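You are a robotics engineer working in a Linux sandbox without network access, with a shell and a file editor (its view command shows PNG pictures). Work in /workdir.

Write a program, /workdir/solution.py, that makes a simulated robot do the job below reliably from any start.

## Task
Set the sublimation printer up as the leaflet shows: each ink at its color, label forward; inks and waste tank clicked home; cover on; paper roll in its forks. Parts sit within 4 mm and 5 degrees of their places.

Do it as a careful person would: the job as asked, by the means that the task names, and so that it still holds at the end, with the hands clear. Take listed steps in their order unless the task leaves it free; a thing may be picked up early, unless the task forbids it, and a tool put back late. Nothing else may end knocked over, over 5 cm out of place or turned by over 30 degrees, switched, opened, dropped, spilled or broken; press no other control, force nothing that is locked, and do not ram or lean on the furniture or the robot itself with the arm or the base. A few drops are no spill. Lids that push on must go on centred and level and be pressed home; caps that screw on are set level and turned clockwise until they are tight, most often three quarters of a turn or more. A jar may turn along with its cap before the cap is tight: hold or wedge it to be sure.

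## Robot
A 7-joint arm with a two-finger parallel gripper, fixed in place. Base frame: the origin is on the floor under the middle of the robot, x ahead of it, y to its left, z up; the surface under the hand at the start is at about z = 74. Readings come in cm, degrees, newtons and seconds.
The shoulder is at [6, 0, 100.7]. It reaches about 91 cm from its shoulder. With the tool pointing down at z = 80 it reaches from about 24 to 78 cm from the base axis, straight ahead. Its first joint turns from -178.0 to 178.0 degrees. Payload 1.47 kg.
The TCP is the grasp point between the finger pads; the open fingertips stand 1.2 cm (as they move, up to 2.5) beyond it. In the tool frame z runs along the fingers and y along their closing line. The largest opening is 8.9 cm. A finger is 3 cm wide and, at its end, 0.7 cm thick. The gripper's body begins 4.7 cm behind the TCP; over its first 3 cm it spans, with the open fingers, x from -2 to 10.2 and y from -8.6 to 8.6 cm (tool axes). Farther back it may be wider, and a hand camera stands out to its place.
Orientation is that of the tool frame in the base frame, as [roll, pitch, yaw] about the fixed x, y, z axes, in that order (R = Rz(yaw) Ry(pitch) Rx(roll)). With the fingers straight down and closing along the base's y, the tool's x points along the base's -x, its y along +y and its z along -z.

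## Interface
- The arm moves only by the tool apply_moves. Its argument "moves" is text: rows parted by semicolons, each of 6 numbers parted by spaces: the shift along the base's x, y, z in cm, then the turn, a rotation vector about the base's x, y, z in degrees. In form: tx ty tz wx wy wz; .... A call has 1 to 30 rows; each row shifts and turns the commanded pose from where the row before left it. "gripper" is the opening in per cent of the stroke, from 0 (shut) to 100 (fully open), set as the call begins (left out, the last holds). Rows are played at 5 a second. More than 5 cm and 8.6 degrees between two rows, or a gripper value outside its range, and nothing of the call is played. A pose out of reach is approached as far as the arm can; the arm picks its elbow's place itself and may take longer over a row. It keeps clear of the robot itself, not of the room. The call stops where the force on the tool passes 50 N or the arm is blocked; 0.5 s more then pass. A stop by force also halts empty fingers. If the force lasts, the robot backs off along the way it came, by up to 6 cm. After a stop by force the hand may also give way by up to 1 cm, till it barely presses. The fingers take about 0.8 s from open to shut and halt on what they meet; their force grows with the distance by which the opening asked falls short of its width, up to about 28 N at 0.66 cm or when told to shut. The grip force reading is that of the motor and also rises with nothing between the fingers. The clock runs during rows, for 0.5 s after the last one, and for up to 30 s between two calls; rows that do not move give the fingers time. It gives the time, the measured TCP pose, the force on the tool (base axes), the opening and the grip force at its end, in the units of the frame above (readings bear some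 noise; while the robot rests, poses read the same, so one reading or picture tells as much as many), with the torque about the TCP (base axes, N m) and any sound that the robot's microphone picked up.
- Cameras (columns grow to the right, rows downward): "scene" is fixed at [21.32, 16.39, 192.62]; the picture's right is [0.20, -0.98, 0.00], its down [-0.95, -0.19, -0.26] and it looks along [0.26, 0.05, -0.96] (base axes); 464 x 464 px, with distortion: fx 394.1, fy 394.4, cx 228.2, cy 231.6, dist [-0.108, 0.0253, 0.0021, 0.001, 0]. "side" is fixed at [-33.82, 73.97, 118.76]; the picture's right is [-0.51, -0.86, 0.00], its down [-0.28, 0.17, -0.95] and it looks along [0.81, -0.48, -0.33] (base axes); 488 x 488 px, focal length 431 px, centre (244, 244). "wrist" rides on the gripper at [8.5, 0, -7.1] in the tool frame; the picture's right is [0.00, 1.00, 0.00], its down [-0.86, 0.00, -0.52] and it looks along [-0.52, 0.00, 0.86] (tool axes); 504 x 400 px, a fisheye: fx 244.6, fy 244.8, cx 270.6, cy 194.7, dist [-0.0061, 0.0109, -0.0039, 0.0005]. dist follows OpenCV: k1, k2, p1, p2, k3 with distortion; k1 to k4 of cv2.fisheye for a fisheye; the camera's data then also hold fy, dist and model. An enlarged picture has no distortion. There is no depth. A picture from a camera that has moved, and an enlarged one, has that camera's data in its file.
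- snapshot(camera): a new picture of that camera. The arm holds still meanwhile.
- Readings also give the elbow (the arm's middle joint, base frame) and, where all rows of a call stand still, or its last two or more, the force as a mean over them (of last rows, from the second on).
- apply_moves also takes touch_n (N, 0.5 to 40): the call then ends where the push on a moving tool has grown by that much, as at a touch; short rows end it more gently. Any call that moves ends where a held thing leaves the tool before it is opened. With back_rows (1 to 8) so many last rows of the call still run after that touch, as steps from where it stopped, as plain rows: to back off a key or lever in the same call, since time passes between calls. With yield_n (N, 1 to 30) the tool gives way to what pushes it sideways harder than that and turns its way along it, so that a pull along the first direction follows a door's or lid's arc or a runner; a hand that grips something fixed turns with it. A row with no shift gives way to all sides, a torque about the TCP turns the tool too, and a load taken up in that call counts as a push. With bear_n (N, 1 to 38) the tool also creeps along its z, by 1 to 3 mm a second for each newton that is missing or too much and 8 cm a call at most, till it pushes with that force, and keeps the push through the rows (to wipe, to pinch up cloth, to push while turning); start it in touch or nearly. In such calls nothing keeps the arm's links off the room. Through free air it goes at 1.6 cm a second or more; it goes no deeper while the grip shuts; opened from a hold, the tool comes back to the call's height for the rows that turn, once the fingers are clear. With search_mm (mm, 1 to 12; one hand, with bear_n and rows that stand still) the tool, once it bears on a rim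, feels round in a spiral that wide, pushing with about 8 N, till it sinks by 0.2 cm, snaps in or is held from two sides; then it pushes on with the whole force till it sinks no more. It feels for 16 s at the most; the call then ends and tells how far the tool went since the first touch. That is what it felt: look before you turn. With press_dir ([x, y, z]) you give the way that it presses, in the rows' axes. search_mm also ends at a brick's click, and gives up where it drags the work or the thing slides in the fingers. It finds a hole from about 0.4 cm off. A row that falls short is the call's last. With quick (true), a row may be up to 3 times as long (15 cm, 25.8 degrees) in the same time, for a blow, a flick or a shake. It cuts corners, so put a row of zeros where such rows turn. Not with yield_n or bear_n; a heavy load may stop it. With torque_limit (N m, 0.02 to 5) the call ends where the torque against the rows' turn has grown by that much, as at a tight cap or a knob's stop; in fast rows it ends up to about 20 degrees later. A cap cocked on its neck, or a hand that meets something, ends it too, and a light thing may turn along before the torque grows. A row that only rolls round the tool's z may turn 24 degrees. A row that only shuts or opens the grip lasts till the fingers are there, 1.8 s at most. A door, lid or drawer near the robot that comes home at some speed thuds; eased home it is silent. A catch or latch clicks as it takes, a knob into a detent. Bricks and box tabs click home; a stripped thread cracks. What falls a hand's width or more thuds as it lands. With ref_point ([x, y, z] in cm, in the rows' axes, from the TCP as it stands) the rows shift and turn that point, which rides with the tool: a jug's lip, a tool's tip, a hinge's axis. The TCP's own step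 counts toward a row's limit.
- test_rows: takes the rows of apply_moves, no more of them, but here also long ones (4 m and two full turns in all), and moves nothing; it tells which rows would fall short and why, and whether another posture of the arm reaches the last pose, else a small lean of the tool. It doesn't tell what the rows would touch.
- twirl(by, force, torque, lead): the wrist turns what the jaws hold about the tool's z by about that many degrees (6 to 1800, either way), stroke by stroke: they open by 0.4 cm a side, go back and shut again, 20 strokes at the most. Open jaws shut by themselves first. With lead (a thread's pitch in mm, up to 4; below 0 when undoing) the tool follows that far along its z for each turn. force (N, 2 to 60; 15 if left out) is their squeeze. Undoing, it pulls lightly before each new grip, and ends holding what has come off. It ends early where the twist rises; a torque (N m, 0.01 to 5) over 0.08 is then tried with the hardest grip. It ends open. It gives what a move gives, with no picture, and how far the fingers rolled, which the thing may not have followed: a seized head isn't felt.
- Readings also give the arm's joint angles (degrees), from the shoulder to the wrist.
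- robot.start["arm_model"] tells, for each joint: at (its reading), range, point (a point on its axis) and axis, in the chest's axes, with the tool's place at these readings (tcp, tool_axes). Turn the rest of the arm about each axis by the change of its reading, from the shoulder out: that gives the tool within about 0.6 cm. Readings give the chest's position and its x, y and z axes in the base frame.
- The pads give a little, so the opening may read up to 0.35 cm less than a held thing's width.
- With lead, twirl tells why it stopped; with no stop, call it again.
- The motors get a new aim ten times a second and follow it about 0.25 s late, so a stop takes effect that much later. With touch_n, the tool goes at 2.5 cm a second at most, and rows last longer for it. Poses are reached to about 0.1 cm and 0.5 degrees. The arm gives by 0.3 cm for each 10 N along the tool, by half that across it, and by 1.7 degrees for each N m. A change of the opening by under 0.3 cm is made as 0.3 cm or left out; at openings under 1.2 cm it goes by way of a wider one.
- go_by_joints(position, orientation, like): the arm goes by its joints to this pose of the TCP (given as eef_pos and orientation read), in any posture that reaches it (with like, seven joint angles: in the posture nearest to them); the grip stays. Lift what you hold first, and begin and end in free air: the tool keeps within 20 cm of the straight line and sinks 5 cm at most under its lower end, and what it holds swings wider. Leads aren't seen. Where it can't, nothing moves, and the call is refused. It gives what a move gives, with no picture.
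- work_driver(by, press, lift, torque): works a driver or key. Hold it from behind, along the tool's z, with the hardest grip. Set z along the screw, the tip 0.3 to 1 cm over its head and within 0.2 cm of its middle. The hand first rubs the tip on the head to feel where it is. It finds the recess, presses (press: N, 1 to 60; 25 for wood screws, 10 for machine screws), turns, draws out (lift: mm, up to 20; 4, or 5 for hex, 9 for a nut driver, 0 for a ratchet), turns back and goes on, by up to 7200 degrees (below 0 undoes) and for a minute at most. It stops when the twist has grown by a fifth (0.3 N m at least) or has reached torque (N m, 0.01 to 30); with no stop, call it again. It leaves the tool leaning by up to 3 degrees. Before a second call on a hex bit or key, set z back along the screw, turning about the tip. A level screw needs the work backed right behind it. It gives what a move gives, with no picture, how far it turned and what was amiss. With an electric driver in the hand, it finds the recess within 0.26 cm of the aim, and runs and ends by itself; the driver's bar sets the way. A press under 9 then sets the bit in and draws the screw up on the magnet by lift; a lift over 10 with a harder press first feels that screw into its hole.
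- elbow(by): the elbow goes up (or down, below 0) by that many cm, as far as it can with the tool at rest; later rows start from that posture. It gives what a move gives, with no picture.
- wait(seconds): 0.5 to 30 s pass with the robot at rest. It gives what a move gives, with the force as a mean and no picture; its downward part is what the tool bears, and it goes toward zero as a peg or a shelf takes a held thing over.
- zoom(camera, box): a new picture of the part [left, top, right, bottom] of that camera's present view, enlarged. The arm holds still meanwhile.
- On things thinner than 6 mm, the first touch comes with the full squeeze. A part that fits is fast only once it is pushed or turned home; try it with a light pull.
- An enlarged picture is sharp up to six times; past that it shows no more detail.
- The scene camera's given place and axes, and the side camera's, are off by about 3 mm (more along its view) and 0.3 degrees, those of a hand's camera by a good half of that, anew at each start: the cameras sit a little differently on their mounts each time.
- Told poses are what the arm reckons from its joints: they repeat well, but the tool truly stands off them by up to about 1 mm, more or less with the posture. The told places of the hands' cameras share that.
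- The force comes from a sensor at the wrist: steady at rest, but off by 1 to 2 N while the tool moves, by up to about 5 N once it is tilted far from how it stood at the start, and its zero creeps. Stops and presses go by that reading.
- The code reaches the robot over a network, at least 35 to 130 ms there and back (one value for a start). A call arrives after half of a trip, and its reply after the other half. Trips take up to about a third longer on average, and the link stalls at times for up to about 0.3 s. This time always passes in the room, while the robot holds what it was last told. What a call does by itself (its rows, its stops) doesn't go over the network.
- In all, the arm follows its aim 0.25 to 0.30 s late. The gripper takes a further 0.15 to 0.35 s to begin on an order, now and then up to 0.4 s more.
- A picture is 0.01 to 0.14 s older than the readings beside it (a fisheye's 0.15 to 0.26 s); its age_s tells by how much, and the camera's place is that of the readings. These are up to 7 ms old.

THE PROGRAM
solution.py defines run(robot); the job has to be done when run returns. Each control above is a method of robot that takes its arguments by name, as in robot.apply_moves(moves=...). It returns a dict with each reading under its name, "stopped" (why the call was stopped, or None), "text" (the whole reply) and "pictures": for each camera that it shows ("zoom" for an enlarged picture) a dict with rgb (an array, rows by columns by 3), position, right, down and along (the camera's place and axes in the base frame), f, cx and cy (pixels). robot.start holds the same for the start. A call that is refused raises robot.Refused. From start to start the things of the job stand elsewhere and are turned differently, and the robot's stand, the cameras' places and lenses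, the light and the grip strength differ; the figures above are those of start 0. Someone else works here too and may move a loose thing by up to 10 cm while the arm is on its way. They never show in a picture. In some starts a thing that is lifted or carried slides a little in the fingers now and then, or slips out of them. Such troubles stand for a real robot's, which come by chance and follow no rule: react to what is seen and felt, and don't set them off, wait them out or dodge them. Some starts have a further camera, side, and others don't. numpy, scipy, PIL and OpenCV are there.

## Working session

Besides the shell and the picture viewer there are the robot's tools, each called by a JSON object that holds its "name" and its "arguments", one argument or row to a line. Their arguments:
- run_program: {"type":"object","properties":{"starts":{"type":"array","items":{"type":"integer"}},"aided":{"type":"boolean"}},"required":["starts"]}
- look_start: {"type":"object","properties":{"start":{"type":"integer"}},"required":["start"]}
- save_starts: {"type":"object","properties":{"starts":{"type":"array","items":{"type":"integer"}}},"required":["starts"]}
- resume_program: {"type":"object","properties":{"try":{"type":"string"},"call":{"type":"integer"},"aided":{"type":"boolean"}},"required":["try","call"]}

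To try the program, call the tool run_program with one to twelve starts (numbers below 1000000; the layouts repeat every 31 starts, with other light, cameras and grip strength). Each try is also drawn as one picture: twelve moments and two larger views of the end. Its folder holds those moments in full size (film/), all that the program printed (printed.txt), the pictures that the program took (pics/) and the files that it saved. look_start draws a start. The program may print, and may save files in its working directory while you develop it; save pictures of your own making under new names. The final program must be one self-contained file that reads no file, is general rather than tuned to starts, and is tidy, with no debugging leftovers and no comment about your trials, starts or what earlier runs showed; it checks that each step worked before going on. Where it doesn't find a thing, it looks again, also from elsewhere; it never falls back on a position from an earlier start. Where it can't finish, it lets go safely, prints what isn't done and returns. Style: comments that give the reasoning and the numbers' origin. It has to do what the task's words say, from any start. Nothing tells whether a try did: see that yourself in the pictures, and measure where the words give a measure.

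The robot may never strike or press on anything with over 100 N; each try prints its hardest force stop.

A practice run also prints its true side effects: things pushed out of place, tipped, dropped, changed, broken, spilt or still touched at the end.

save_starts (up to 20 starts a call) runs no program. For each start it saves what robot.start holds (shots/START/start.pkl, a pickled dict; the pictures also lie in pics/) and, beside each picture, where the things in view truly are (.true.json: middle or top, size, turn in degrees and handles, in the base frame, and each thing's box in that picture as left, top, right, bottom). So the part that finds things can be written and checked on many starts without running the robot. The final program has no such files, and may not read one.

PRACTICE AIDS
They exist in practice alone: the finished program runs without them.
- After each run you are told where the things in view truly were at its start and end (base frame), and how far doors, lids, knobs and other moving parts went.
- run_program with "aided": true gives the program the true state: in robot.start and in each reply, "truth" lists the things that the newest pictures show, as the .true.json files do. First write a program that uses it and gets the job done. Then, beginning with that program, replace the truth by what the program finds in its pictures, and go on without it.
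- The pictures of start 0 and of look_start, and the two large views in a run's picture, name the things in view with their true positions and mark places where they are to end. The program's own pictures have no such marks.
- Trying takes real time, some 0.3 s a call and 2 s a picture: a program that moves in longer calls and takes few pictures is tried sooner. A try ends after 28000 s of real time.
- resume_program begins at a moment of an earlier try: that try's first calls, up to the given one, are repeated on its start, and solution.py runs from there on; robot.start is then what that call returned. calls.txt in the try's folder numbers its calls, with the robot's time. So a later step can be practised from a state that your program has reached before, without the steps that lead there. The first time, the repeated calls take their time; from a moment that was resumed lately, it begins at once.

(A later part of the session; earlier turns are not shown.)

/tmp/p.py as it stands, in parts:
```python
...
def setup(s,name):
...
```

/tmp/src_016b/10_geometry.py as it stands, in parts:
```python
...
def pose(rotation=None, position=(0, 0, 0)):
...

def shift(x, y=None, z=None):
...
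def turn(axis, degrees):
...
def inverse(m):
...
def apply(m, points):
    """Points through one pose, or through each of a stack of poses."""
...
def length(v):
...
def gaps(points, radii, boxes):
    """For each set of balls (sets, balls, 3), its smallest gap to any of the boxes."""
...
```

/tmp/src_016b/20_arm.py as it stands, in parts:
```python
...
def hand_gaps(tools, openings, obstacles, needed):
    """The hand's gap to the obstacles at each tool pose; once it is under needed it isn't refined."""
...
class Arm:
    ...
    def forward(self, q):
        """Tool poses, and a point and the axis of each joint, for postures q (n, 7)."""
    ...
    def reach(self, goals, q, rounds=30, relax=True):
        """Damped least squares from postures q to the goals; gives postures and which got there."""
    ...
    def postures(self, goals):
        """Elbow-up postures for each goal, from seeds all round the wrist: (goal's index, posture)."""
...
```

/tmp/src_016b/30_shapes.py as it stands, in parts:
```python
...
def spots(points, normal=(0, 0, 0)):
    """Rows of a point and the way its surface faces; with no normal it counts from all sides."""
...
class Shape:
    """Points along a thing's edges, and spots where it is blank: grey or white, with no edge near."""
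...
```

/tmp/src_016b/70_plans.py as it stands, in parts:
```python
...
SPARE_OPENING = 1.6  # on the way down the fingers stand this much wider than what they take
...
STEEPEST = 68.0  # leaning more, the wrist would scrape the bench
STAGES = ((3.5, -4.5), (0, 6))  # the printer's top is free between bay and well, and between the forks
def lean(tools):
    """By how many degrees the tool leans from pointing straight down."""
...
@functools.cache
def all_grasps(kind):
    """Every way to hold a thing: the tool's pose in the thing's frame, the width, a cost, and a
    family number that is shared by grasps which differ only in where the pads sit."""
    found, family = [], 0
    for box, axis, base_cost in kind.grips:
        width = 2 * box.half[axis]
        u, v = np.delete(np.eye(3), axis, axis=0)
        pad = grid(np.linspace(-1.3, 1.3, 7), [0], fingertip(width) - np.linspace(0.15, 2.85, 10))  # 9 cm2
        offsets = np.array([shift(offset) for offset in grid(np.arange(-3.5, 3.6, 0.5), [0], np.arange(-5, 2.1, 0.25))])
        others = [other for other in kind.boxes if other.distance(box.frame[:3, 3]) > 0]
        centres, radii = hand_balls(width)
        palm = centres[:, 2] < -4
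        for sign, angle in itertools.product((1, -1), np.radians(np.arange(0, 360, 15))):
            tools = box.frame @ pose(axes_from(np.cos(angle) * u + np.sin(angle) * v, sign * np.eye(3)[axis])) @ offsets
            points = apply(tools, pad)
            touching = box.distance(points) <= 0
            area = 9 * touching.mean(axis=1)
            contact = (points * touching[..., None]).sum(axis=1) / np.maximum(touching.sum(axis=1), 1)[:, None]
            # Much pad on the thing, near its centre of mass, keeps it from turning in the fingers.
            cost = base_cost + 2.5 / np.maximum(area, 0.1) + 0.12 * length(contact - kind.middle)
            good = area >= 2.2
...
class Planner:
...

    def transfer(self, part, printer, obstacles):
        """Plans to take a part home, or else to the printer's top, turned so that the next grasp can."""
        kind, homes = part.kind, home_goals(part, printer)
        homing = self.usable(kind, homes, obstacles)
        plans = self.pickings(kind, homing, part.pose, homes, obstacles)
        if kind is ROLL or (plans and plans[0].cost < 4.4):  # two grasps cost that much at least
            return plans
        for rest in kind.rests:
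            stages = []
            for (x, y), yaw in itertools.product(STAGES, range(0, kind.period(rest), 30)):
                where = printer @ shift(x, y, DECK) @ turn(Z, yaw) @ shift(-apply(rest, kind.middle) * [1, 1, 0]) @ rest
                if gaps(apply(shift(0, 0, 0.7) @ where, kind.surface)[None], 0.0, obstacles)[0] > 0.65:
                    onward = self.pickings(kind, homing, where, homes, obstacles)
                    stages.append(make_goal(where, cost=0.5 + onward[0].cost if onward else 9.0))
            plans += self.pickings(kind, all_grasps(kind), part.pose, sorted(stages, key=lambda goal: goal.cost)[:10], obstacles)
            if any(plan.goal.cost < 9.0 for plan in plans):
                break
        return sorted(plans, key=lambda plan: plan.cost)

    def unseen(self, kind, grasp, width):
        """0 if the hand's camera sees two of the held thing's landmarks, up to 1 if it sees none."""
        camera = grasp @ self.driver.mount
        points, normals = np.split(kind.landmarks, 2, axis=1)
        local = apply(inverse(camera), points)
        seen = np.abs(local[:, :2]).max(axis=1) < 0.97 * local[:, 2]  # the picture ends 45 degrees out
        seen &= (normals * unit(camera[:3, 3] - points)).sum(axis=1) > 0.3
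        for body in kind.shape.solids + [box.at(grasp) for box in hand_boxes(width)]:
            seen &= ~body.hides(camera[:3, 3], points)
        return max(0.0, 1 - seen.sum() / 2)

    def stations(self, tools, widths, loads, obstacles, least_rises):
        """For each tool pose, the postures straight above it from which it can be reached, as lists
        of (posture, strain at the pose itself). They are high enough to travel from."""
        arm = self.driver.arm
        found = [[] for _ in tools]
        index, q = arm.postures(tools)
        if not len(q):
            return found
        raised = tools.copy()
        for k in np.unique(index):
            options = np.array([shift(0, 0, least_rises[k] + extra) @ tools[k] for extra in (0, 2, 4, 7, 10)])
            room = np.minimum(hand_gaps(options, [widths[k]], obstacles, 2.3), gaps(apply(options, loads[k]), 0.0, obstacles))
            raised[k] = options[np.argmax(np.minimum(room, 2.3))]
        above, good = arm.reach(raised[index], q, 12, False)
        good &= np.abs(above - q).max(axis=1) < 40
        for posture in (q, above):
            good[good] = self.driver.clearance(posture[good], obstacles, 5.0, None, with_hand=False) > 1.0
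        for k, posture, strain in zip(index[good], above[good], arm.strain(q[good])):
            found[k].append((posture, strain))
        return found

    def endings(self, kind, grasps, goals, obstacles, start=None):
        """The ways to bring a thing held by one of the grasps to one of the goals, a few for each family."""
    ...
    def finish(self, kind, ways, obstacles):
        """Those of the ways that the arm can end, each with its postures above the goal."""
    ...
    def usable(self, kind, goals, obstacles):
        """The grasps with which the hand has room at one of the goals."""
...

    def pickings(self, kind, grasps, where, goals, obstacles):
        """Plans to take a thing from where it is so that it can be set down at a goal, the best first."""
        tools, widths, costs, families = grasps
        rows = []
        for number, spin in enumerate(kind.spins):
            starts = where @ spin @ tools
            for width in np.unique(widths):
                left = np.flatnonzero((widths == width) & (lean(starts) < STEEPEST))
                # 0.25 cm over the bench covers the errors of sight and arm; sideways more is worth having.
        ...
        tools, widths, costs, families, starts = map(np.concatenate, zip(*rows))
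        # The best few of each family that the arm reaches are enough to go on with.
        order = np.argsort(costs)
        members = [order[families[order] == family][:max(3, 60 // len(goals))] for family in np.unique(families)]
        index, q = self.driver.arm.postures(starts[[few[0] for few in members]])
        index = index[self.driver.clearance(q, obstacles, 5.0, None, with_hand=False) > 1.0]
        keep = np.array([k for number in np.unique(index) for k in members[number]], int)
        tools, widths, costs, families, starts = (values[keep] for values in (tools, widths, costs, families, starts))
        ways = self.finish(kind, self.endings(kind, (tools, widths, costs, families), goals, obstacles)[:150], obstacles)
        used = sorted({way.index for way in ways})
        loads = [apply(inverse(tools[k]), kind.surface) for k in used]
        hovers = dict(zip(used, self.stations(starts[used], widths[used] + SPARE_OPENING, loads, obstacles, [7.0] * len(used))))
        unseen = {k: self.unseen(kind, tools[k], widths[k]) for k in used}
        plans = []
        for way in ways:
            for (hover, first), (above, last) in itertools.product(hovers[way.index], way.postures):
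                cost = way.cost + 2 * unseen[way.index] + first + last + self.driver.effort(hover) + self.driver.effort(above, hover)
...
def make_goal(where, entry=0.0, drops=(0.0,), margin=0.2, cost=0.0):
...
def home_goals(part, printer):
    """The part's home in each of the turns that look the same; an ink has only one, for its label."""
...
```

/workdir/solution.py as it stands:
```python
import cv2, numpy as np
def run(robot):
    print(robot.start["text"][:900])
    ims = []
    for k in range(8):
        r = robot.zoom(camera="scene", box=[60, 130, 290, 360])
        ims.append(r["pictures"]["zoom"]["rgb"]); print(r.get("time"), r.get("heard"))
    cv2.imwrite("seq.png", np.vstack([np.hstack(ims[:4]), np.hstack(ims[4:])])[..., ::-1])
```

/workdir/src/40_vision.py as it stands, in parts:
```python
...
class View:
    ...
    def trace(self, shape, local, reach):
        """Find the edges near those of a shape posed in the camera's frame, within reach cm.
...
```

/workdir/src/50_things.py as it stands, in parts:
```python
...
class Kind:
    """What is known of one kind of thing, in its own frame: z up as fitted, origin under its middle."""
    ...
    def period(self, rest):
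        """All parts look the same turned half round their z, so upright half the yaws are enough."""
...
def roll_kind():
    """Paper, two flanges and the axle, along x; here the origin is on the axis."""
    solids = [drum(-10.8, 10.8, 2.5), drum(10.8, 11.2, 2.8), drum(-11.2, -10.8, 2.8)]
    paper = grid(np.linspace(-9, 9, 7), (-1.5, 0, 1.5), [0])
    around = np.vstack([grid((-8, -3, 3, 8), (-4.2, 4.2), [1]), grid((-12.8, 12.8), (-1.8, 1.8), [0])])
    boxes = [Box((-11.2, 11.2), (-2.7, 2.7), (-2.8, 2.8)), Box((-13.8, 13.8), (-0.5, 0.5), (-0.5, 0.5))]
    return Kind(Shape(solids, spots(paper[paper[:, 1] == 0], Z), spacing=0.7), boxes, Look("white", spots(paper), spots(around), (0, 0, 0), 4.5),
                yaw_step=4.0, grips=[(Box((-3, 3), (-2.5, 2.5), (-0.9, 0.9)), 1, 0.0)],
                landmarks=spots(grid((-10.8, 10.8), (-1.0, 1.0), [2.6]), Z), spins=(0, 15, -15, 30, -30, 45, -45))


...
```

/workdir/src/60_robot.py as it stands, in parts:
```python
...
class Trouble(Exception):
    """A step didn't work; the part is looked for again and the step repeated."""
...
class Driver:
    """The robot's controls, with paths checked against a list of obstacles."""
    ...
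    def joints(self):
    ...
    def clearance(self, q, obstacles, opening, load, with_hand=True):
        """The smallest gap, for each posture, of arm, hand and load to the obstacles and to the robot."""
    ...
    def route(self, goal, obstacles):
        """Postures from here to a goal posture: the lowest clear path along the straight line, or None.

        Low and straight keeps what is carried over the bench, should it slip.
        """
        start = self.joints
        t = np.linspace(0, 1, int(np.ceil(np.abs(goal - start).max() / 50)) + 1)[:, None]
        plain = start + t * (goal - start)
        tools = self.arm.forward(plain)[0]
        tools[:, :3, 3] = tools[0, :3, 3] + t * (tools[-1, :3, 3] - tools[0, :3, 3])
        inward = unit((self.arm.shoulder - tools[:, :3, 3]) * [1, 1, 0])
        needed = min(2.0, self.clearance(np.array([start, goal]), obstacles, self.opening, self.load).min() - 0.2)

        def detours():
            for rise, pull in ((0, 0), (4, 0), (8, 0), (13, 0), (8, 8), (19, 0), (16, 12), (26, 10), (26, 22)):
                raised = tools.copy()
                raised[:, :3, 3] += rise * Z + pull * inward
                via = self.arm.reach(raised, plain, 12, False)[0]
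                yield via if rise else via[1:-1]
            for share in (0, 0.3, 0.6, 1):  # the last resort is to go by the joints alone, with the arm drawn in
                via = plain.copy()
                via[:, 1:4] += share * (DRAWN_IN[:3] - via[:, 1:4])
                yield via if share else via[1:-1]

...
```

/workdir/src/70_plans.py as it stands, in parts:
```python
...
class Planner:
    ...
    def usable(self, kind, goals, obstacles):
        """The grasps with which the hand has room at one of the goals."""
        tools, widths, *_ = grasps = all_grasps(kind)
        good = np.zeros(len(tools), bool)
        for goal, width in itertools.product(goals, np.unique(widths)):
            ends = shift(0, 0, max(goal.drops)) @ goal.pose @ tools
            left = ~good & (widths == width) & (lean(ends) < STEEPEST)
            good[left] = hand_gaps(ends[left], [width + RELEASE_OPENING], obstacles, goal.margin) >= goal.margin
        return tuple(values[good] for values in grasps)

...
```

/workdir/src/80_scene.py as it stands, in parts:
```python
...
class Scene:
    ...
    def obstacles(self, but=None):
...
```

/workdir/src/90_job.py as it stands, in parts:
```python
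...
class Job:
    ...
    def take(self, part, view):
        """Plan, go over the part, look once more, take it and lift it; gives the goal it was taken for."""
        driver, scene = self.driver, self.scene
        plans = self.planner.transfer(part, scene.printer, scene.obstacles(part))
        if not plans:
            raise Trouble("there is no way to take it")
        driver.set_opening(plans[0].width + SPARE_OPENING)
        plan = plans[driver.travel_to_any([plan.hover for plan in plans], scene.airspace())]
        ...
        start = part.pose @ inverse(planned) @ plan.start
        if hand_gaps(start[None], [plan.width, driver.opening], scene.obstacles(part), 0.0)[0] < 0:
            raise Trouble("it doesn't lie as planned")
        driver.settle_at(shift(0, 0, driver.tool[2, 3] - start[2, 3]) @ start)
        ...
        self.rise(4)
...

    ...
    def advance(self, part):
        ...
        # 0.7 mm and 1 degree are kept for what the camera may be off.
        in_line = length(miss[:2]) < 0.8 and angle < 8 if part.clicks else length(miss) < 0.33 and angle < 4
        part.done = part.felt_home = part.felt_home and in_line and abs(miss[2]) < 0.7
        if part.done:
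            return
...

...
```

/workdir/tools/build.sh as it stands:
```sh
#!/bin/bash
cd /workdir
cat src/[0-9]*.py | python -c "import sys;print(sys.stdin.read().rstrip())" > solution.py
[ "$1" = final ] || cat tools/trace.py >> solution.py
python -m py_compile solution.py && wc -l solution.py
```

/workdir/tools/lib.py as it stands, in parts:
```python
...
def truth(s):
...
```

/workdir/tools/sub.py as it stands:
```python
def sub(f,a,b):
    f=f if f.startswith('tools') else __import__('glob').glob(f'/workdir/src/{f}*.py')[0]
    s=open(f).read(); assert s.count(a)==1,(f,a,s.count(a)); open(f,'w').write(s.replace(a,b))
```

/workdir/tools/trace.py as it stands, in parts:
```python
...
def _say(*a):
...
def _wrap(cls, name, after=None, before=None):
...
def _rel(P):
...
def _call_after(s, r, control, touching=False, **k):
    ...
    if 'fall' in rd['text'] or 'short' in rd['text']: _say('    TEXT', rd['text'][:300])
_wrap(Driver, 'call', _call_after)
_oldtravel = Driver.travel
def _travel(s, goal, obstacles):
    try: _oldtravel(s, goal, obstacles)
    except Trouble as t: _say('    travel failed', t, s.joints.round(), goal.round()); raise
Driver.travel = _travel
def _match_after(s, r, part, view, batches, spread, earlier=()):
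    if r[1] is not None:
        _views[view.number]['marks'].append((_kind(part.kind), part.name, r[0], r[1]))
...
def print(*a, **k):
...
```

```bash
cd /workdir && cat > /tmp/p3.py <<'EOF'
sys_argv=__import__('sys').argv; del sys_argv[1:]
exec(open('/tmp/p.py').read())
d,pl,P,p,obs,parts=setup(11,'magenta ink')
tools,widths,costs,fam=all_grasps(p.kind); st=p.pose@tools; w=5.0
left=np.flatnonzero((widths==w)&(lean(st)<STEEPEST)); room=hand_gaps(st[left],[w,w+SPARE_OPENING],obs,.25); ok=left[room>=.25]
for f in (13,14,38):
    m=ok[fam[ok]==f]; k=m[np.argmin(costs[m])]
    idx,q=d.arm.postures(st[k][None])
    for h in (7,11,17):
        T=shift(0,0,h)@st[k]; above,good=d.arm.reach(np.tile(T,(len(q),1,1)),q,12,False)
        print(f,h,'room',hand_gaps(T[None],[6.6],obs,-9),gaps(apply(T[None],apply(inverse(tools[k]),INK.surface)),0,obs))
        for a,b,g in zip(q,above,good): print('   ',a,b,g,d.clearance(np.array([a,b]),obs,5.0,None,with_hand=False))
EOF
python /tmp/p3.py
```

```text
13 7 room [4.] [1.9]
    [ -31.9   14.2   62.1  148.6  -28.1   27.5 -161.2] [ -83.4   13.   116.6  147.4  -18.3   40.  -168. ] True [ 4.3 14.5]
    [ 91.2  10.7 -53.9 149.2  20.   25.8 163.7] [-20.3 -10.4  55.4 147.6  13.6  39.2 168. ] True [4.3 6.7]
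    [ 93.5  11.4 -55.9 149.1  21.6  26.1 162.5] [-20.3 -10.4  55.4 147.6  13.6  39.2 168. ] False [4.3 6.7]
13 11 room [4.2] [1.9]
    [ -31.9   14.2   62.1  148.6  -28.1   27.5 -161.2] [ -96.1   17.3  130.7  144.9  -17.7   48.  -168. ] True [ 4.3 14.6]
    [ 91.2  10.7 -53.9 149.2  20.   25.8 163.7] [ -6.6 -14.9  40.7 145.1  13.2  47.1 168. ] True [4.3 5.4]
    [ 93.5  11.4 -55.9 149.1  21.6  26.1 162.5] [ -6.6 -14.9  40.7 145.1  13.2  47.1 168. ] True [4.3 5.4]
13 17 room [8.] [6.2]
    [ -31.9   14.2   62.1  148.6  -28.1   27.5 -161.2] [ -99.4   23.7  137.   139.2  -18.5   60.  -166.4] True [ 4.3 15.4]
    [ 91.2  10.7 -53.9 149.2  20.   25.8 163.7] [  0.3 -20.3  31.9 139.6  12.4  58.5 168. ] True [4.3 4.4]
    [ 93.5  11.4 -55.9 149.1  21.6  26.1 162.5] [  0.3 -20.3  31.9 139.6  12.4  58.5 168. ] True [4.3 4.4]
14 7 room [3.1] [1.9]
    [ -43.9   15.2   65.6  154.6  -65.8   10.5 -132.6] [ -88.8   23.6  115.9  156.7  -46.9   25.9 -148.4] True [10.9 11.8]
    [108.9  13.  -62.9 154.9  63.6   9.4 130. ] [ 157.3   23.4 -116.4  156.6   47.9   26.4  143.7] True [ 6.6 -0.2]
14 11 room [3.5] [1.9]
    [ -43.9   15.2   65.6  154.6  -65.8   10.5 -132.6] [ -91.3   33.5  122.   154.4  -47.    38.1 -148. ] True [10.9 14.2]
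    [108.9  13.  -62.9 154.9  63.6   9.4 130. ] [ 166.    29.1 -128.4  155.1   41.1   35.   148.3] True [ 6.6 -1.1]
14 17 room [8.] [6.2]
    [ -43.9   15.2   65.6  154.6  -65.8   10.5 -132.6] [ -93.    41.4  130.4  149.5  -42.2   51.3 -149.9] True [10.9 15.4]
    [108.9  13.  -62.9 154.9  63.6   9.4 130. ] [ 168.    37.1 -136.   150.2   36.8   48.2  150.3] True [ 6.6 -1.6]
38 7 room [3.1] [1.9]
    [102.6  10.2 -57.3 155.8  57.7   6.9 -45.9] [ 166.5   18.6 -126.4  157.7   38.1   22.6  -29.5] True [6.7 2.7]
    [106.2  11.7 -60.5 155.3  61.2   8.3 -48.6] [ 157.2   23.3 -116.4  156.6   48.    26.4  -36.6] True [ 6.7 -0.1]
38 11 room [3.5] [1.9]
    [102.6  10.2 -57.3 155.8  57.7   6.9 -45.9] [ 168.    28.  -130.6  155.4   39.2   34.   -30.4] True [ 6.7 -0.4]
    [106.2  11.7 -60.5 155.3  61.2   8.3 -48.6] [ 166.1   29.  -128.7  155.2   41.1   34.9  -31.8] True [ 6.7 -1. ]
38 17 room [8.] [6.2]
    [102.6  10.2 -57.3 155.8  57.7   6.9 -45.9] [ 167.8   37.1 -136.   150.1   37.    48.2  -30. ] True [ 6.7 -1.7]
    [106.2  11.7 -60.5 155.3  61.2   8.3 -48.6] [ 167.5   37.2 -135.7  150.1   37.2   48.4  -30.2] True [ 6.7 -1.8]
```

```bash
cd /workdir && cat > /tmp/e9.py <<'EOF'
exec(open('tools/sub.py').read())
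sub('90','''        in_line = length(miss[:2]) < 0.8 and angle < 8 if part.clicks else length(miss) < 0.33 and angle < 4
        part.done = part.felt_home = part.felt_home and in_line and abs(miss[2]) < 0.7
''','''        aside, turned = (0.8, 8) if part.clicks else (0.33, 4)
        in_line = length(miss[:2]) < aside and angle < turned
        part.done = part.felt_home = part.felt_home and in_line and miss[2] < 0.5  # depth is better felt than seen
''')
sub('90','scene.obstacles(part), 0.0)[0] < 0:\n            raise Trouble("it doesn\'t lie as planned")','scene.obstacles(part), -0.15)[0] < -0.15:\n            raise Trouble("it doesn\'t lie as planned")')
sub('70','''        good &= np.abs(above - q).max(axis=1) < 40
''','''        # Joints 1 and 3 may turn far while the elbow hardly moves, where the upper arm stands upright.
        good &= np.abs(above - q)[:, 3:].max(axis=1) < 40
        good &= length(arm.forward(above)[1][:, 3] - arm.forward(q)[1][:, 3]) < 20
''')
sub('70','''def all_grasps(kind):
    """Every way to hold a thing: the tool's pose in the thing's frame, the width, a cost, and a
    family number that is shared by grasps which differ only in where the pads sit."""''','''def all_grasps(kind, step=15):
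    """Every way to hold a thing, in steps of so many degrees: the tool's pose in the thing's frame, the
    width, a cost, and a family number that is shared by grasps which differ only in where the pads sit."""''')
sub('70','np.arange(0, 360, 15)','np.arange(0, 360, step)')
s=open('src/70_plans.py').read()
a=s.index('    def transfer('); b=s.index('    def unseen(')
s=s[:a]+'''    def transfer(self, part, printer, obstacles):
        """Plans to take a part home, or else to the printer's top, turned so that the next grasp can."""
        kind, homes = part.kind, home_goals(part, printer)
        homing = self.usable(kind, homes, obstacles)
        plans = self.pickings(kind, self.beginnings(kind, homing, part.pose, obstacles), homes, obstacles)
        if plans and (kind is ROLL or plans[0].cost < 4.4):  # two grasps cost that much at least
            return plans
        first = self.beginnings(kind, all_grasps(kind), part.pose, obstacles)
        if not len(first[0]):
            # In a tight corner try finer steps and next to no margin; the hand goes down by touch anyway.
            slim = [box.at(np.eye(4), -0.2) for box in obstacles] + [BENCH.at(printer)]
            first = self.beginnings(kind, all_grasps(kind, 4), part.pose, slim)
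            plans = self.pickings(kind, first, homes, obstacles)
        for rest in kind.rests if len(first[0]) and kind is not ROLL else ():
            stages = []
            for (x, y), yaw in itertools.product(STAGES, range(0, kind.period(rest), 30)):
                where = printer @ shift(x, y, DECK) @ turn(Z, yaw) @ shift(-apply(rest, kind.middle) * [1, 1, 0]) @ rest
                if gaps(apply(shift(0, 0, 0.7) @ where, kind.surface)[None], 0.0, obstacles)[0] > 0.65:
                    onward = self.pickings(kind, self.beginnings(kind, homing, where, obstacles), homes, obstacles)
                    stages.append(make_goal(where, cost=0.5 + onward[0].cost if onward else 9.0))
            plans += self.pickings(kind, first, sorted(stages, key=lambda goal: goal.cost)[:10], obstacles)
            if any(plan.goal.cost < 9.0 for plan in plans):
                break
        return sorted(plans, key=lambda plan: plan.cost)

'''+s[b:]
a=s.index('    def pickings('); b=s.index('        ways = self.finish(kind, self.endings(kind, (tools')
s=s[:a]+'''    def beginnings(self, kind, grasps, where, obstacles):
        """The grasps with which the arm can take a thing from where it is, and the tool's poses for them."""
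        tools, widths, costs, families = grasps
        rows = [(tools[:0], widths[:0], costs[:0], families[:0], tools[:0])]
        for (number, spin), width in itertools.product(enumerate(kind.spins), np.unique(widths)):
            starts = where @ spin @ tools
            left = np.flatnonzero((widths == width) & (lean(starts) < STEEPEST))
            # 0.25 cm over the bench covers the errors of sight and arm; sideways more is worth having.
            room = hand_gaps(starts[left], [width, width + SPARE_OPENING], obstacles, 0.25)
            left, room = left[room >= 0.25], room[room >= 0.25]
            cost = costs[left] + (lean(starts[left]) / 60) ** 2 + 0.04 / np.minimum(room, 1)
            rows.append((tools[left], widths[left], cost, families[left] + 1000 * number, starts[left]))
        *_, costs, families, starts = columns = [np.concatenate(column) for column in zip(*rows)]
        order = np.argsort(costs)
        leaders = order[np.unique(families[order], return_index=True)[1]]  # one try of the arm for each family
        index, q = self.driver.arm.postures(starts[leaders])
        index = index[self.driver.clearance(q, obstacles, 5.0, None, with_hand=False) > 1.0]
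        order = order[np.isin(families[order], families[leaders[index]])]
        return [column[order] for column in columns]

    def pickings(self, kind, beginnings, goals, obstacles):
        """Plans that lead from one of the beginnings to one of the goals, the best first."""
        families = beginnings[3]
        if not len(families) or not goals:
            return []
        # The best few of each family are enough to go on with.
        keep = np.concatenate([np.flatnonzero(families == family)[:max(3, 60 // len(goals))] for family in np.unique(families)])
        tools, widths, costs, families, starts = (column[keep] for column in beginnings)
'''+s[b:]
open('src/70_plans.py','w').write(s)
sub('50','''                yaw_step=4.0, grips=[(Box((-3, 3), (-2.5, 2.5), (-0.9, 0.9)), 1, 0.0)],
''','''                yaw_step=4.0, grips=grips,
''')
sub('50','''    return Kind(Shape(solids, spots(paper[''','''    # It weighs 2 N, so it can be held near an end too, if its middle is too near a wall.
    grips = [(Box(xs, (-2.5, 2.5), (-0.9, 0.9)), 1, cost) for xs, cost in (((-3, 3), 0), ((3, 10), 2), ((-10, -3), 2))]
    return Kind(Shape(solids, spots(paper[''')
# low carry
sub('60','''        t = np.linspace(0, 1, int(np.ceil(np.abs(goal - start).max() / 50)) + 1)[:, None]
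        plain = start + t * (goal - start)
''','''        count = np.abs(goal - start).max() / 50
        if self.load is not None:  # short legs are slow ones
            count = max(1.4 * count, length((self.arm.forward(goal)[0][0] - self.tool)[:2, 3]) / 6)
        t = np.linspace(0, 1, int(np.ceil(count)) + 1)[:, None]
        plain = start + t * (goal - start)
''')
sub('60','''        def detours():
''','''        def detours():
            if self.load is not None:  # climb as late as can be
                for climb, rise in itertools.product(range(len(t) - 1, 1, -1), (0, 3)):
                    low = tools.copy()
                    low[:climb, 2, 3], low[climb:, 2, 3] = tools[0, 2, 3], tools[-1, 2, 3] + rise
                    yield self.arm.reach(low, plain, 12, False)[0][1:None if rise else -1]
''')
sub('60','''        Low and straight keeps what is carried over the bench, should it slip.
''','''        Low, slow and straight: should a load slip, it falls a short way and stays on the bench.
''')
EOF
python /tmp/e9.py; (python tools/plan_test.py 11 5 15 > /tmp/t1.txt 2>&1 & python tools/plan_test.py 25 13 26 > /tmp/t2.txt 2>&1; wait); cat /tmp/t1.txt /tmp/t2.txt
```

```text
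11 bla [3.6 w5.0 45/45] 6s cya [1.1 w5.0 0/0] [2.8 w5.0 45/45] 11s mag [4.9 w5.0 0/0] [2.8 w5.0 45/45] 10s yel [3.1 w5.0 45/45] 1s cov [1.5 w1.3 0/0] 7s was [1.3 w1.4 0/0] 9s pap [1.7 w5.0 30/33] 13s
5 bla [1.3 w5.0 0/0] [3.1 w5.0 60/30] 10s cya [3.2 w7.0 15/15] [3.1 w5.0 45/45] 8s mag NONE 13s yel [3.5 w5.0 45/45] 1s cov [1.9 w1.3 0/0] 5s was [1.7 w1.4 0/0] 4s pap NONE 3s
15 bla [3.4 w5.0 45/45] 2s cya [2.5 w5.0 0/0] [2.9 w5.0 45/45] 12s mag [1.2 w5.0 0/0] [2.8 w5.0 45/45] 14s yel [1.2 w5.0 0/0] [2.8 w5.0 45/45] 13s cov [3.2 w6.8 30/30] 3s was [1.7 w1.4 0/0] 5s pap [1.8 w5.0 33/30] 6s
25 bla [4.3 w5.0 45/45] 6s cya [4.2 w5.0 60/30] 1s mag [1.2 w5.0 0/0] [2.8 w5.0 45/45] 13s yel [2.2 w5.0 8/8] [3.0 w5.0 45/45] 23s cov [1.6 w1.3 0/0] 7s was [1.4 w1.4 0/0] 7s pap [3.2 w5.0 0/0 U] 17s
13 bla [1.3 w5.0 0/0] [2.8 w5.0 45/45] 14s cya [1.2 w5.0 0/0] [2.8 w5.0 45/45] 13s mag [3.6 w5.0 45/45] 1s yel [1.0 w5.0 0/0] [2.8 w5.0 45/45] 15s cov [2.2 w6.8 15/15] 4s was [2.5 w1.4 0/0] 4s pap [3.1 w5.0 0/0 U] 16s
26 bla [5.0 w5.0 15/15] [3.0 w5.0 45/45] 13s cya [3.1 w5.0 45/45] 1s mag [4.0 w5.0 45/45] 1s yel [1.3 w5.0 0/0] [2.7 w5.0 45/45] 14s cov [1.8 w1.3 0/0] 4s was [1.5 w1.4 0/0] 5s pap [1.7 w5.0 30/30] 13s
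```

```bash
cd /workdir && cat > /tmp/p3.py <<'EOF'
sys_argv=__import__('sys').argv; del sys_argv[1:]
exec(open('/tmp/p.py').read())
d,pl,P,p,obs,parts=setup(5,'paper roll')
print((inverse(P)@p.pose)[:3,0].round(3).tolist(), truth(5)['transfer paper roll'])
tools,widths,costs,fam=all_grasps(p.kind)
for sn,spin in enumerate(p.kind.spins):
    st=p.pose@spin@tools; w=5.0
    left=np.flatnonzero((lean(st)<STEEPEST)); room=hand_gaps(st[left],[w,w+SPARE_OPENING],obs,-1)
    for f in np.unique(fam[left]):
        m=fam[left]==f; k=left[m][room[m].argmax()]
        if room[m].max()>-0.3:
            T=inverse(P)@st[k]; idx,q=d.arm.postures(st[k][None]); c=d.clearance(q,obs,5.0,None,with_hand=False)
            per=[hand_gaps(st[k][None],[w,w+1.6],[o],-9)[0] for o in obs]
            print(sn,f,'room %.2f'%room[m].max(),'cost %.1f'%costs[k],'pos',T[:3,3],'z',T[:3,2].round(2).tolist(),'x',T[:3,0],'reach',len(q),c.max(initial=-9).round(1),[(i,float(round(x,2))) for i,x in enumerate(per) if x<1])
homes=home_goals(p,P); homing=pl.usable(ROLL,homes,obs); print(len(homing[0]),np.unique(homing[3]))
B=pl.beginnings(ROLL,homing,p.pose,obs); print(len(B[0]),np.unique(B[3]))
EOF
python /tmp/p3.py
```

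```text
[0.052, -0.999, 0.0] {'name': 'transfer paper roll', 'centre': [82.1, 15.0, 76.8], 'size': [27.6, 5.6, 5.6], 'yaw': -132.0, 'tilt': 0, 'foot_top_z': [74.0, 79.6], 'box': [326, 183, 354, 279]}
0 63 room 0.98 cost 4.0 pos [ 24.  -10.3   3.5] z [-0.05, 0.86, -0.5] x [-0.   0.5  0.9] reach 3 6.0 [(4, 0.98)]
0 64 room 0.65 cost 4.0 pos [ 24.  -10.4   3.5] z [-0.04, 0.71, -0.71] x [-0.   0.7  0.7] reach 3 7.0 [(0, 0.65), (4, 0.78)]
0 65 room -0.17 cost 4.1 pos [ 24.  -10.2   3.9] z [-0.03, 0.5, -0.87] x [-0.   0.9  0.5] reach 4 5.8 [(0, -0.17)]
0 88 room 0.65 cost 4.0 pos [ 24.  -10.4   3.5] z [-0.04, 0.71, -0.71] x [ 0.  -0.7 -0.7] reach 2 7.0 [(0, 0.65), (4, 0.78)]
0 89 room -0.17 cost 4.1 pos [ 24.  -10.2   3.9] z [-0.03, 0.5, -0.87] x [ 0.  -0.9 -0.5] reach 3 5.8 [(0, -0.17)]
0 141 room -0.24 cost 4.1 pos [22.9 10.9  3.9] z [0.03, -0.5, -0.87] x [ 0.  -0.9  0.5] reach 0 -9.0 [(0, -0.24), (9, 0.92)]
1 63 room 0.31 cost 3.8 pos [23.7 -9.9  3.8] z [0.08, 0.87, -0.48] x [-0.3  0.5  0.8] reach 2 6.0 [(0, 0.31), (4, 0.46)]
1 64 room 0.19 cost 4.1 pos [ 23.6 -10.2   4. ] z [0.15, 0.72, -0.68] x [-0.2  0.7  0.7] reach 2 5.6 [(0, 0.19), (4, 0.53)]
1 88 room 0.19 cost 4.1 pos [ 23.6 -10.2   4. ] z [0.15, 0.72, -0.68] x [ 0.2 -0.7 -0.7] reach 1 5.7 [(0, 0.19), (4, 0.53)]
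2 63 room 0.88 cost 4.0 pos [24.3 -9.6  4.2] z [-0.17, 0.86, -0.48] x [0.2 0.5 0.8] reach 2 6.4 [(0, 0.95), (4, 0.88)]
2 64 room 0.83 cost 4.1 pos [24.4 -9.8  4.3] z [-0.22, 0.7, -0.68] x [0.1 0.7 0.7] reach 3 8.6 [(0, 0.83), (4, 0.87)]
2 65 room 0.36 cost 4.1 pos [ 24.2 -10.2   3.9] z [-0.25, 0.49, -0.84] x [0.1 0.9 0.5] reach 3 7.9 [(0, 0.36), (4, 0.37)]
2 66 room -0.13 cost 4.1 pos [24.4 -9.7  4.4] z [-0.26, 0.25, -0.93] x [0.  1.  0.2] reach 2 7.9 [(0, -0.13)]
2 88 room 0.83 cost 4.1 pos [24.4 -9.8  4.3] z [-0.22, 0.7, -0.68] x [-0.1 -0.7 -0.7] reach 2 8.6 [(0, 0.83), (4, 0.87)]
2 89 room 0.36 cost 4.1 pos [ 24.2 -10.2   3.9] z [-0.25, 0.49, -0.84] x [-0.1 -0.9 -0.5] reach 1 8.0 [(0, 0.36), (4, 0.37)]
2 90 room -0.13 cost 4.1 pos [24.4 -9.7  4.4] z [-0.26, 0.25, -0.93] x [-0.  -1.  -0.2] reach 2 8.0 [(0, -0.13)]
2 141 room -0.06 cost 4.1 pos [23.1 11.   3.9] z [-0.2, -0.51, -0.84] x [ 0.2 -0.9  0.5] reach 0 -9.0 [(0, -0.06), (4, 0.37)]
3 63 room -0.17 cost 3.8 pos [23.3 -9.4  3.9] z [0.2, 0.88, -0.43] x [-0.5  0.5  0.8] reach 3 5.4 [(0, -0.17), (4, -0.1)]
4 17 room 0.17 cost 0.7 pos [24.3 -0.   4.3] z [-0.46, 0.48, -0.75] x [0.2 0.9 0.4] reach 0 -9.0 [(4, 0.17)]
4 18 room 0.26 cost 0.7 pos [24.3 -1.1  4.2] z [-0.5, 0.23, -0.84] x [0.1 1.  0.2] reach 0 -9.0 [(4, 0.26)]
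4 19 room 0.19 cost 1.2 pos [24.2 -2.6  3.9] z [-0.5, -0.03, -0.87] x [-0.1  1.   0. ] reach 0 -9.0 [(4, 0.19)]
4 20 room 0.26 cost 0.7 pos [24.2  1.9  4.2] z [-0.47, -0.28, -0.84] x [-0.2  1.  -0.2] reach 0 -9.0 [(4, 0.26)]
4 21 room 0.12 cost 0.8 pos [24.2  2.   4.3] z [-0.41, -0.52, -0.75] x [-0.3  0.9 -0.4] reach 0 -9.0 [(0, 0.86), (4, 0.12)]
4 41 room 0.12 cost 0.8 pos [24.3 -1.2  4.3] z [-0.46, 0.48, -0.75] x [-0.2 -0.9 -0.4] reach 0 -9.0 [(4, 0.12)]
4 42 room 0.26 cost 0.7 pos [24.3 -1.1  4.2] z [-0.5, 0.23, -0.84] x [-0.1 -1.  -0.2] reach 0 -9.0 [(4, 0.26)]
4 43 room 0.19 cost 1.1 pos [23.9  3.4  3.9] z [-0.5, -0.03, -0.87] x [ 0.1 -1.  -0. ] reach 0 -9.0 [(4, 0.19)]
4 44 room 0.26 cost 0.7 pos [24.2  1.9  4.2] z [-0.47, -0.28, -0.84] x [ 0.2 -1.   0.2] reach 0 -9.0 [(4, 0.26)]
4 45 room 0.17 cost 0.7 pos [24.3  0.8  4.3] z [-0.41, -0.52, -0.75] x [ 0.3 -0.9  0.4] reach 0 -9.0 [(0, 0.96), (4, 0.17)]
4 63 room 0.00 cost 4.0 pos [24.6 -9.6  4. ] z [-0.29, 0.85, -0.43] x [0.4 0.5 0.8] reach 2 5.5 [(4, 0.0)]
4 64 room 0.00 cost 4.1 pos [24.7 -9.8  4.2] z [-0.39, 0.69, -0.61] x [0.3 0.7 0.6] reach 3 8.4 [(4, 0.0)]
4 65 room 0.17 cost 3.4 pos [24.7 -6.5  4.3] z [-0.46, 0.48, -0.75] x [0.2 0.9 0.4] reach 1 9.5 [(4, 0.17)]
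4 66 room 0.26 cost 3.5 pos [24.7 -7.6  4.2] z [-0.5, 0.23, -0.84] x [0.1 1.  0.2] reach 0 -9.0 [(4, 0.26)]
4 67 room 0.19 cost 3.9 pos [24.6 -9.6  3.9] z [-0.5, -0.03, -0.87] x [-0.1  1.   0. ] reach 0 -9.0 [(4, 0.19)]
4 68 room 0.26 cost 3.2 pos [24.5 -4.6  4.2] z [-0.47, -0.28, -0.84] x [-0.2  1.  -0.2] reach 0 -9.0 [(4, 0.26)]
4 88 room 0.00 cost 3.5 pos [24.6 -7.   4.2] z [-0.39, 0.69, -0.61] x [-0.3 -0.7 -0.6] reach 2 8.3 [(4, 0.0)]
4 89 room 0.17 cost 3.4 pos [24.7 -6.5  4.3] z [-0.46, 0.48, -0.75] x [-0.2 -0.9 -0.4] reach 0 -9.0 [(4, 0.17)]
4 90 room 0.26 cost 3.5 pos [24.7 -7.6  4.2] z [-0.5, 0.23, -0.84] x [-0.1 -1.  -0.2] reach 0 -9.0 [(4, 0.26)]
4 91 room 0.19 cost 3.2 pos [24.2 -2.6  3.9] z [-0.5, -0.03, -0.87] x [ 0.1 -1.  -0. ] reach 0 -9.0 [(4, 0.19)]
4 92 room 0.26 cost 3.2 pos [24.5 -4.6  4.2] z [-0.47, -0.28, -0.84] x [ 0.2 -1.   0.2] reach 0 -9.0 [(4, 0.26)]
4 93 room 0.17 cost 3.4 pos [24.6 -5.6  4.3] z [-0.41, -0.52, -0.75] x [ 0.3 -0.9  0.4] reach 0 -9.0 [(4, 0.17)]
4 113 room 0.17 cost 3.4 pos [24.   6.4  4.3] z [-0.46, 0.48, -0.75] x [0.2 0.9 0.4] reach 0 -9.0 [(0, 0.95), (4, 0.17)]
4 114 room 0.26 cost 3.2 pos [24.   5.4  4.2] z [-0.5, 0.23, -0.84] x [0.1 1.  0.2] reach 0 -9.0 [(4, 0.26)]
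4 115 room 0.19 cost 3.3 pos [23.9  3.4  3.9] z [-0.5, -0.03, -0.87] x [-0.1  1.   0. ] reach 0 -9.0 [(4, 0.19)]
4 116 room 0.26 cost 3.5 pos [23.8  8.4  4.2] z [-0.47, -0.28, -0.84] x [-0.2  1.  -0.2] reach 0 -9.0 [(4, 0.26), (8, 0.94)]
4 117 room 0.17 cost 3.4 pos [23.9  7.3  4.3] z [-0.41, -0.52, -0.75] x [-0.3  0.9 -0.4] reach 0 -9.0 [(0, 0.65), (4, 0.17), (8, 0.95)]
4 118 room 0.00 cost 3.5 pos [23.8  7.8  4.2] z [-0.32, -0.72, -0.61] x [-0.4  0.7 -0.6] reach 0 -9.0 [(0, 0.04), (4, 0.0), (8, 0.36)]
4 138 room 0.26 cost 3.2 pos [24.   5.4  4.2] z [-0.5, 0.23, -0.84] x [-0.1 -1.  -0.2] reach 0 -9.0 [(4, 0.26)]
4 139 room 0.19 cost 3.9 pos [23.5 10.4  3.9] z [-0.5, -0.03, -0.87] x [ 0.1 -1.  -0. ] reach 0 -9.0 [(0, 0.86), (4, 0.19)]
4 140 room 0.26 cost 3.5 pos [23.8  8.4  4.2] z [-0.47, -0.28, -0.84] x [ 0.2 -1.   0.2] reach 0 -9.0 [(4, 0.26)]
4 141 room 0.17 cost 3.4 pos [23.9  7.3  4.3] z [-0.41, -0.52, -0.75] x [ 0.3 -0.9  0.4] reach 0 -9.0 [(0, 0.65), (4, 0.17)]
4 142 room 0.00 cost 3.6 pos [23.7  9.2  4.2] z [-0.32, -0.72, -0.61] x [ 0.4 -0.7  0.6] reach 0 -9.0 [(0, 0.6), (4, 0.0), (8, 0.43)]
1944 [ 17  18  19  20  21  41  42  43  44  45  63  64  65  66  67  68  87  88  89  90  91  92  93 113 114 115 116 117 118 119 138 139 140 141 142 143]
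12 [  64   88 2064 2088]
```

{"name": "look_start", "arguments": {
  "start": 5
}}

```text
time: 0.0
eef_pos: [40.61, 4.65, 103.26]
orientation: [180.0, 0.0, 180.0]
wrist_force: [0.0, 0.0, 0.0]
ft_torque: [0.0, 0.0, 0.0]
width: 8.88
grasp_force: 0.0
joint angles: [80.1, -49.1, -50.6, 127.8, -35.8, 88.7, -137.5]
elbow: [6.6, -20.4, 122.39]
chest position: [-0.0, -0.02, 100.7]
chest axes: [[1.0, 0.0002, 0.0], [-0.0002, 1.0, 0.0], [0.0, 0.0, 1.0]]
pictures: runs/019_start5/pics/000_scene.png, runs/019_start5/pics/000_wrist.png, runs/019_start5/pics/000_side.png
```

```bash
cd /workdir && cat > /tmp/p3.py <<'EOF'
sys_argv=__import__('sys').argv; del sys_argv[1:]
exec(open('/tmp/p.py').read())
d,pl,P,p,obs,parts=setup(5,'paper roll')
homes=home_goals(p,P); homing=pl.usable(ROLL,homes,obs)
B=pl.beginnings(ROLL,homing,p.pose,obs)
ways=pl.endings(ROLL,B[:4],homes,obs); print(len(ways))
for w in ways: T=inverse(P)@w.end; print(T[:3,3],T[:3,2],len(d.arm.postures(w.end[None])[0]))
print(len(pl.finish(ROLL,ways,obs)))
loads=[apply(inverse(t),ROLL.surface) for t in B[0]]
print([len(x) for x in pl.stations(B[4],B[1]+1.6,loads,obs,[7.]*len(loads))])
im=cv2.imread('/workdir/runs/019_start5/pics/000_scene.png'); s=cv2.imread('/workdir/runs/019_start5/pics/000_side.png')
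cv2.imwrite('/tmp/a.png',np.hstack([cv2.resize(im,(900,900)),cv2.resize(s,(900,900))]))
EOF
python /tmp/p3.py
```

```text
0
0
[2, 4, 2, 4, 3, 2, 2, 3, 2, 3, 3, 2]
```

View /tmp/a.png

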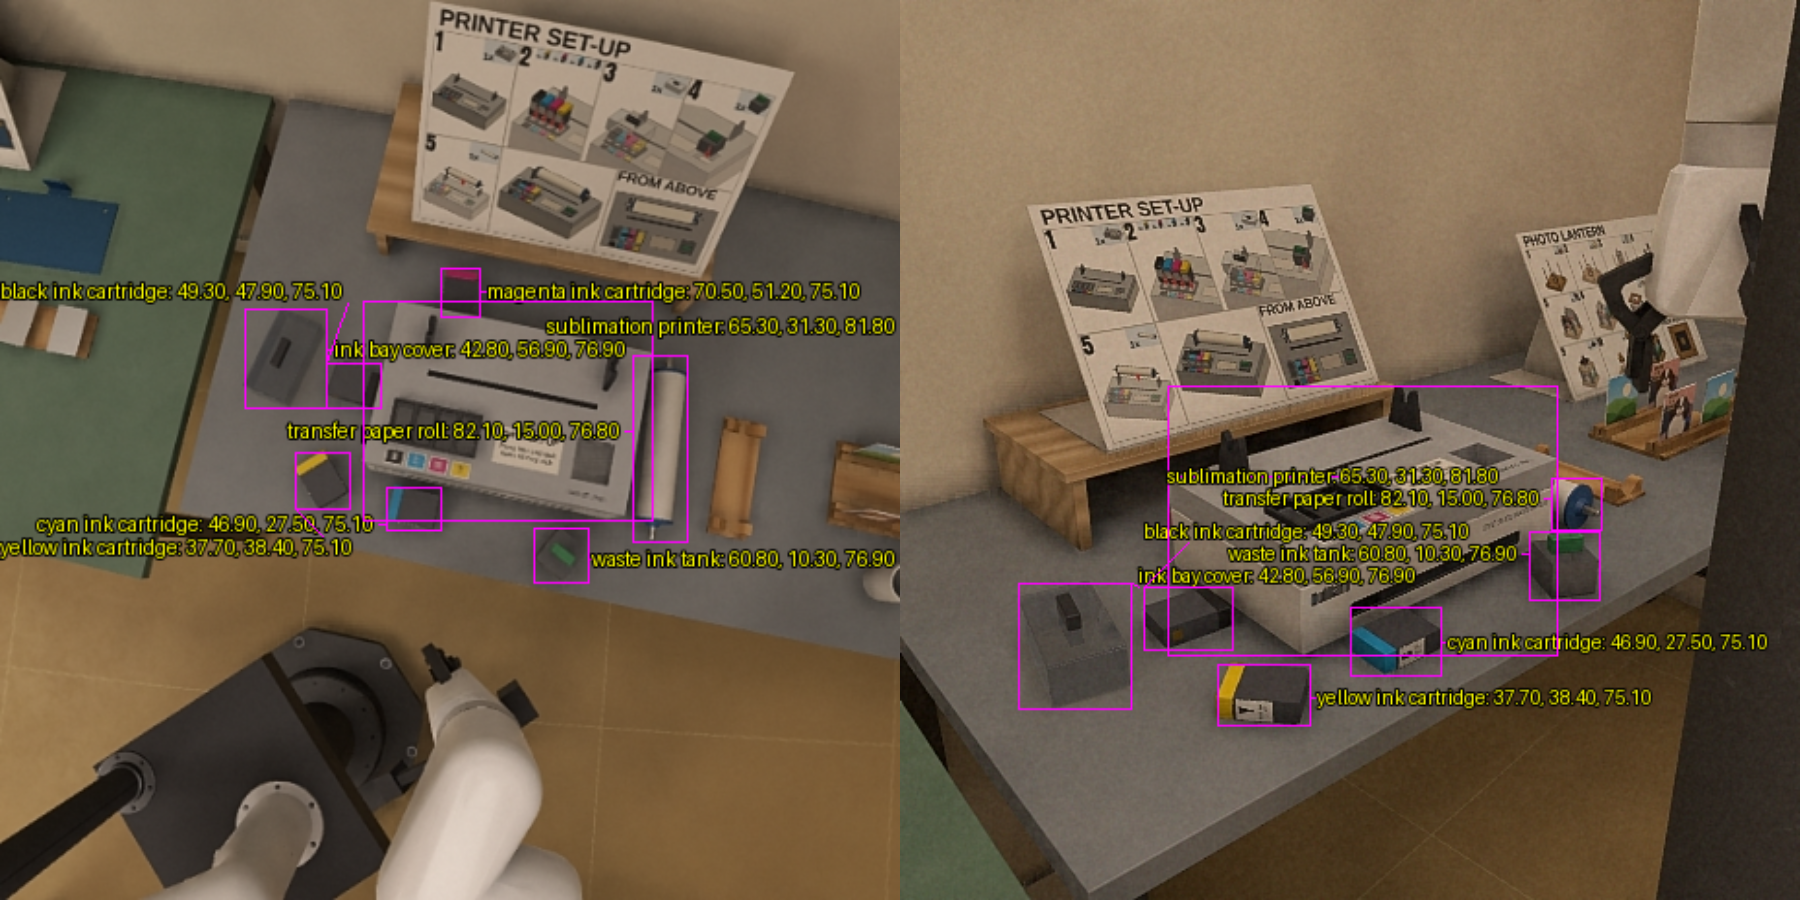

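```bash
cd /workdir && cat > /tmp/e10.py <<'EOF'
exec(open('tools/sub.py').read())
sub('70','good[left] = hand_gaps(ends[left], [width + RELEASE_OPENING], obstacles','good[left] = hand_gaps(ends[left], [width, width + RELEASE_OPENING], obstacles')
sub('tools/trace.py','''_wrap(Driver, 'call', _call_after)
''','''_oldcall = Driver.call
def _call(s, control, touching=False, **k):
    try: return _oldcall(s, control, touching, **k)
    finally:
        if control == 'go_by_joints' and s.load is not None: _state.setdefault('carry', []).append(tuple(_rel(s.tool)[:3].round().astype(int).tolist()))
        _call_after(s, None, control, touching, **k)
Driver.call = _call
''')
sub('tools/trace.py','''    except Trouble as t: _say('    travel failed', t, s.joints.round(), goal.round()); raise
''','''    except Trouble as t: _say('    travel failed', t, s.joints.round(), goal.round()); raise
    finally:
        if _state.get('carry'): _say('    carried', *_state.pop('carry'))
''')
EOF
python /tmp/e10.py && tools/build.sh
```

```text
1878 solution.py
```

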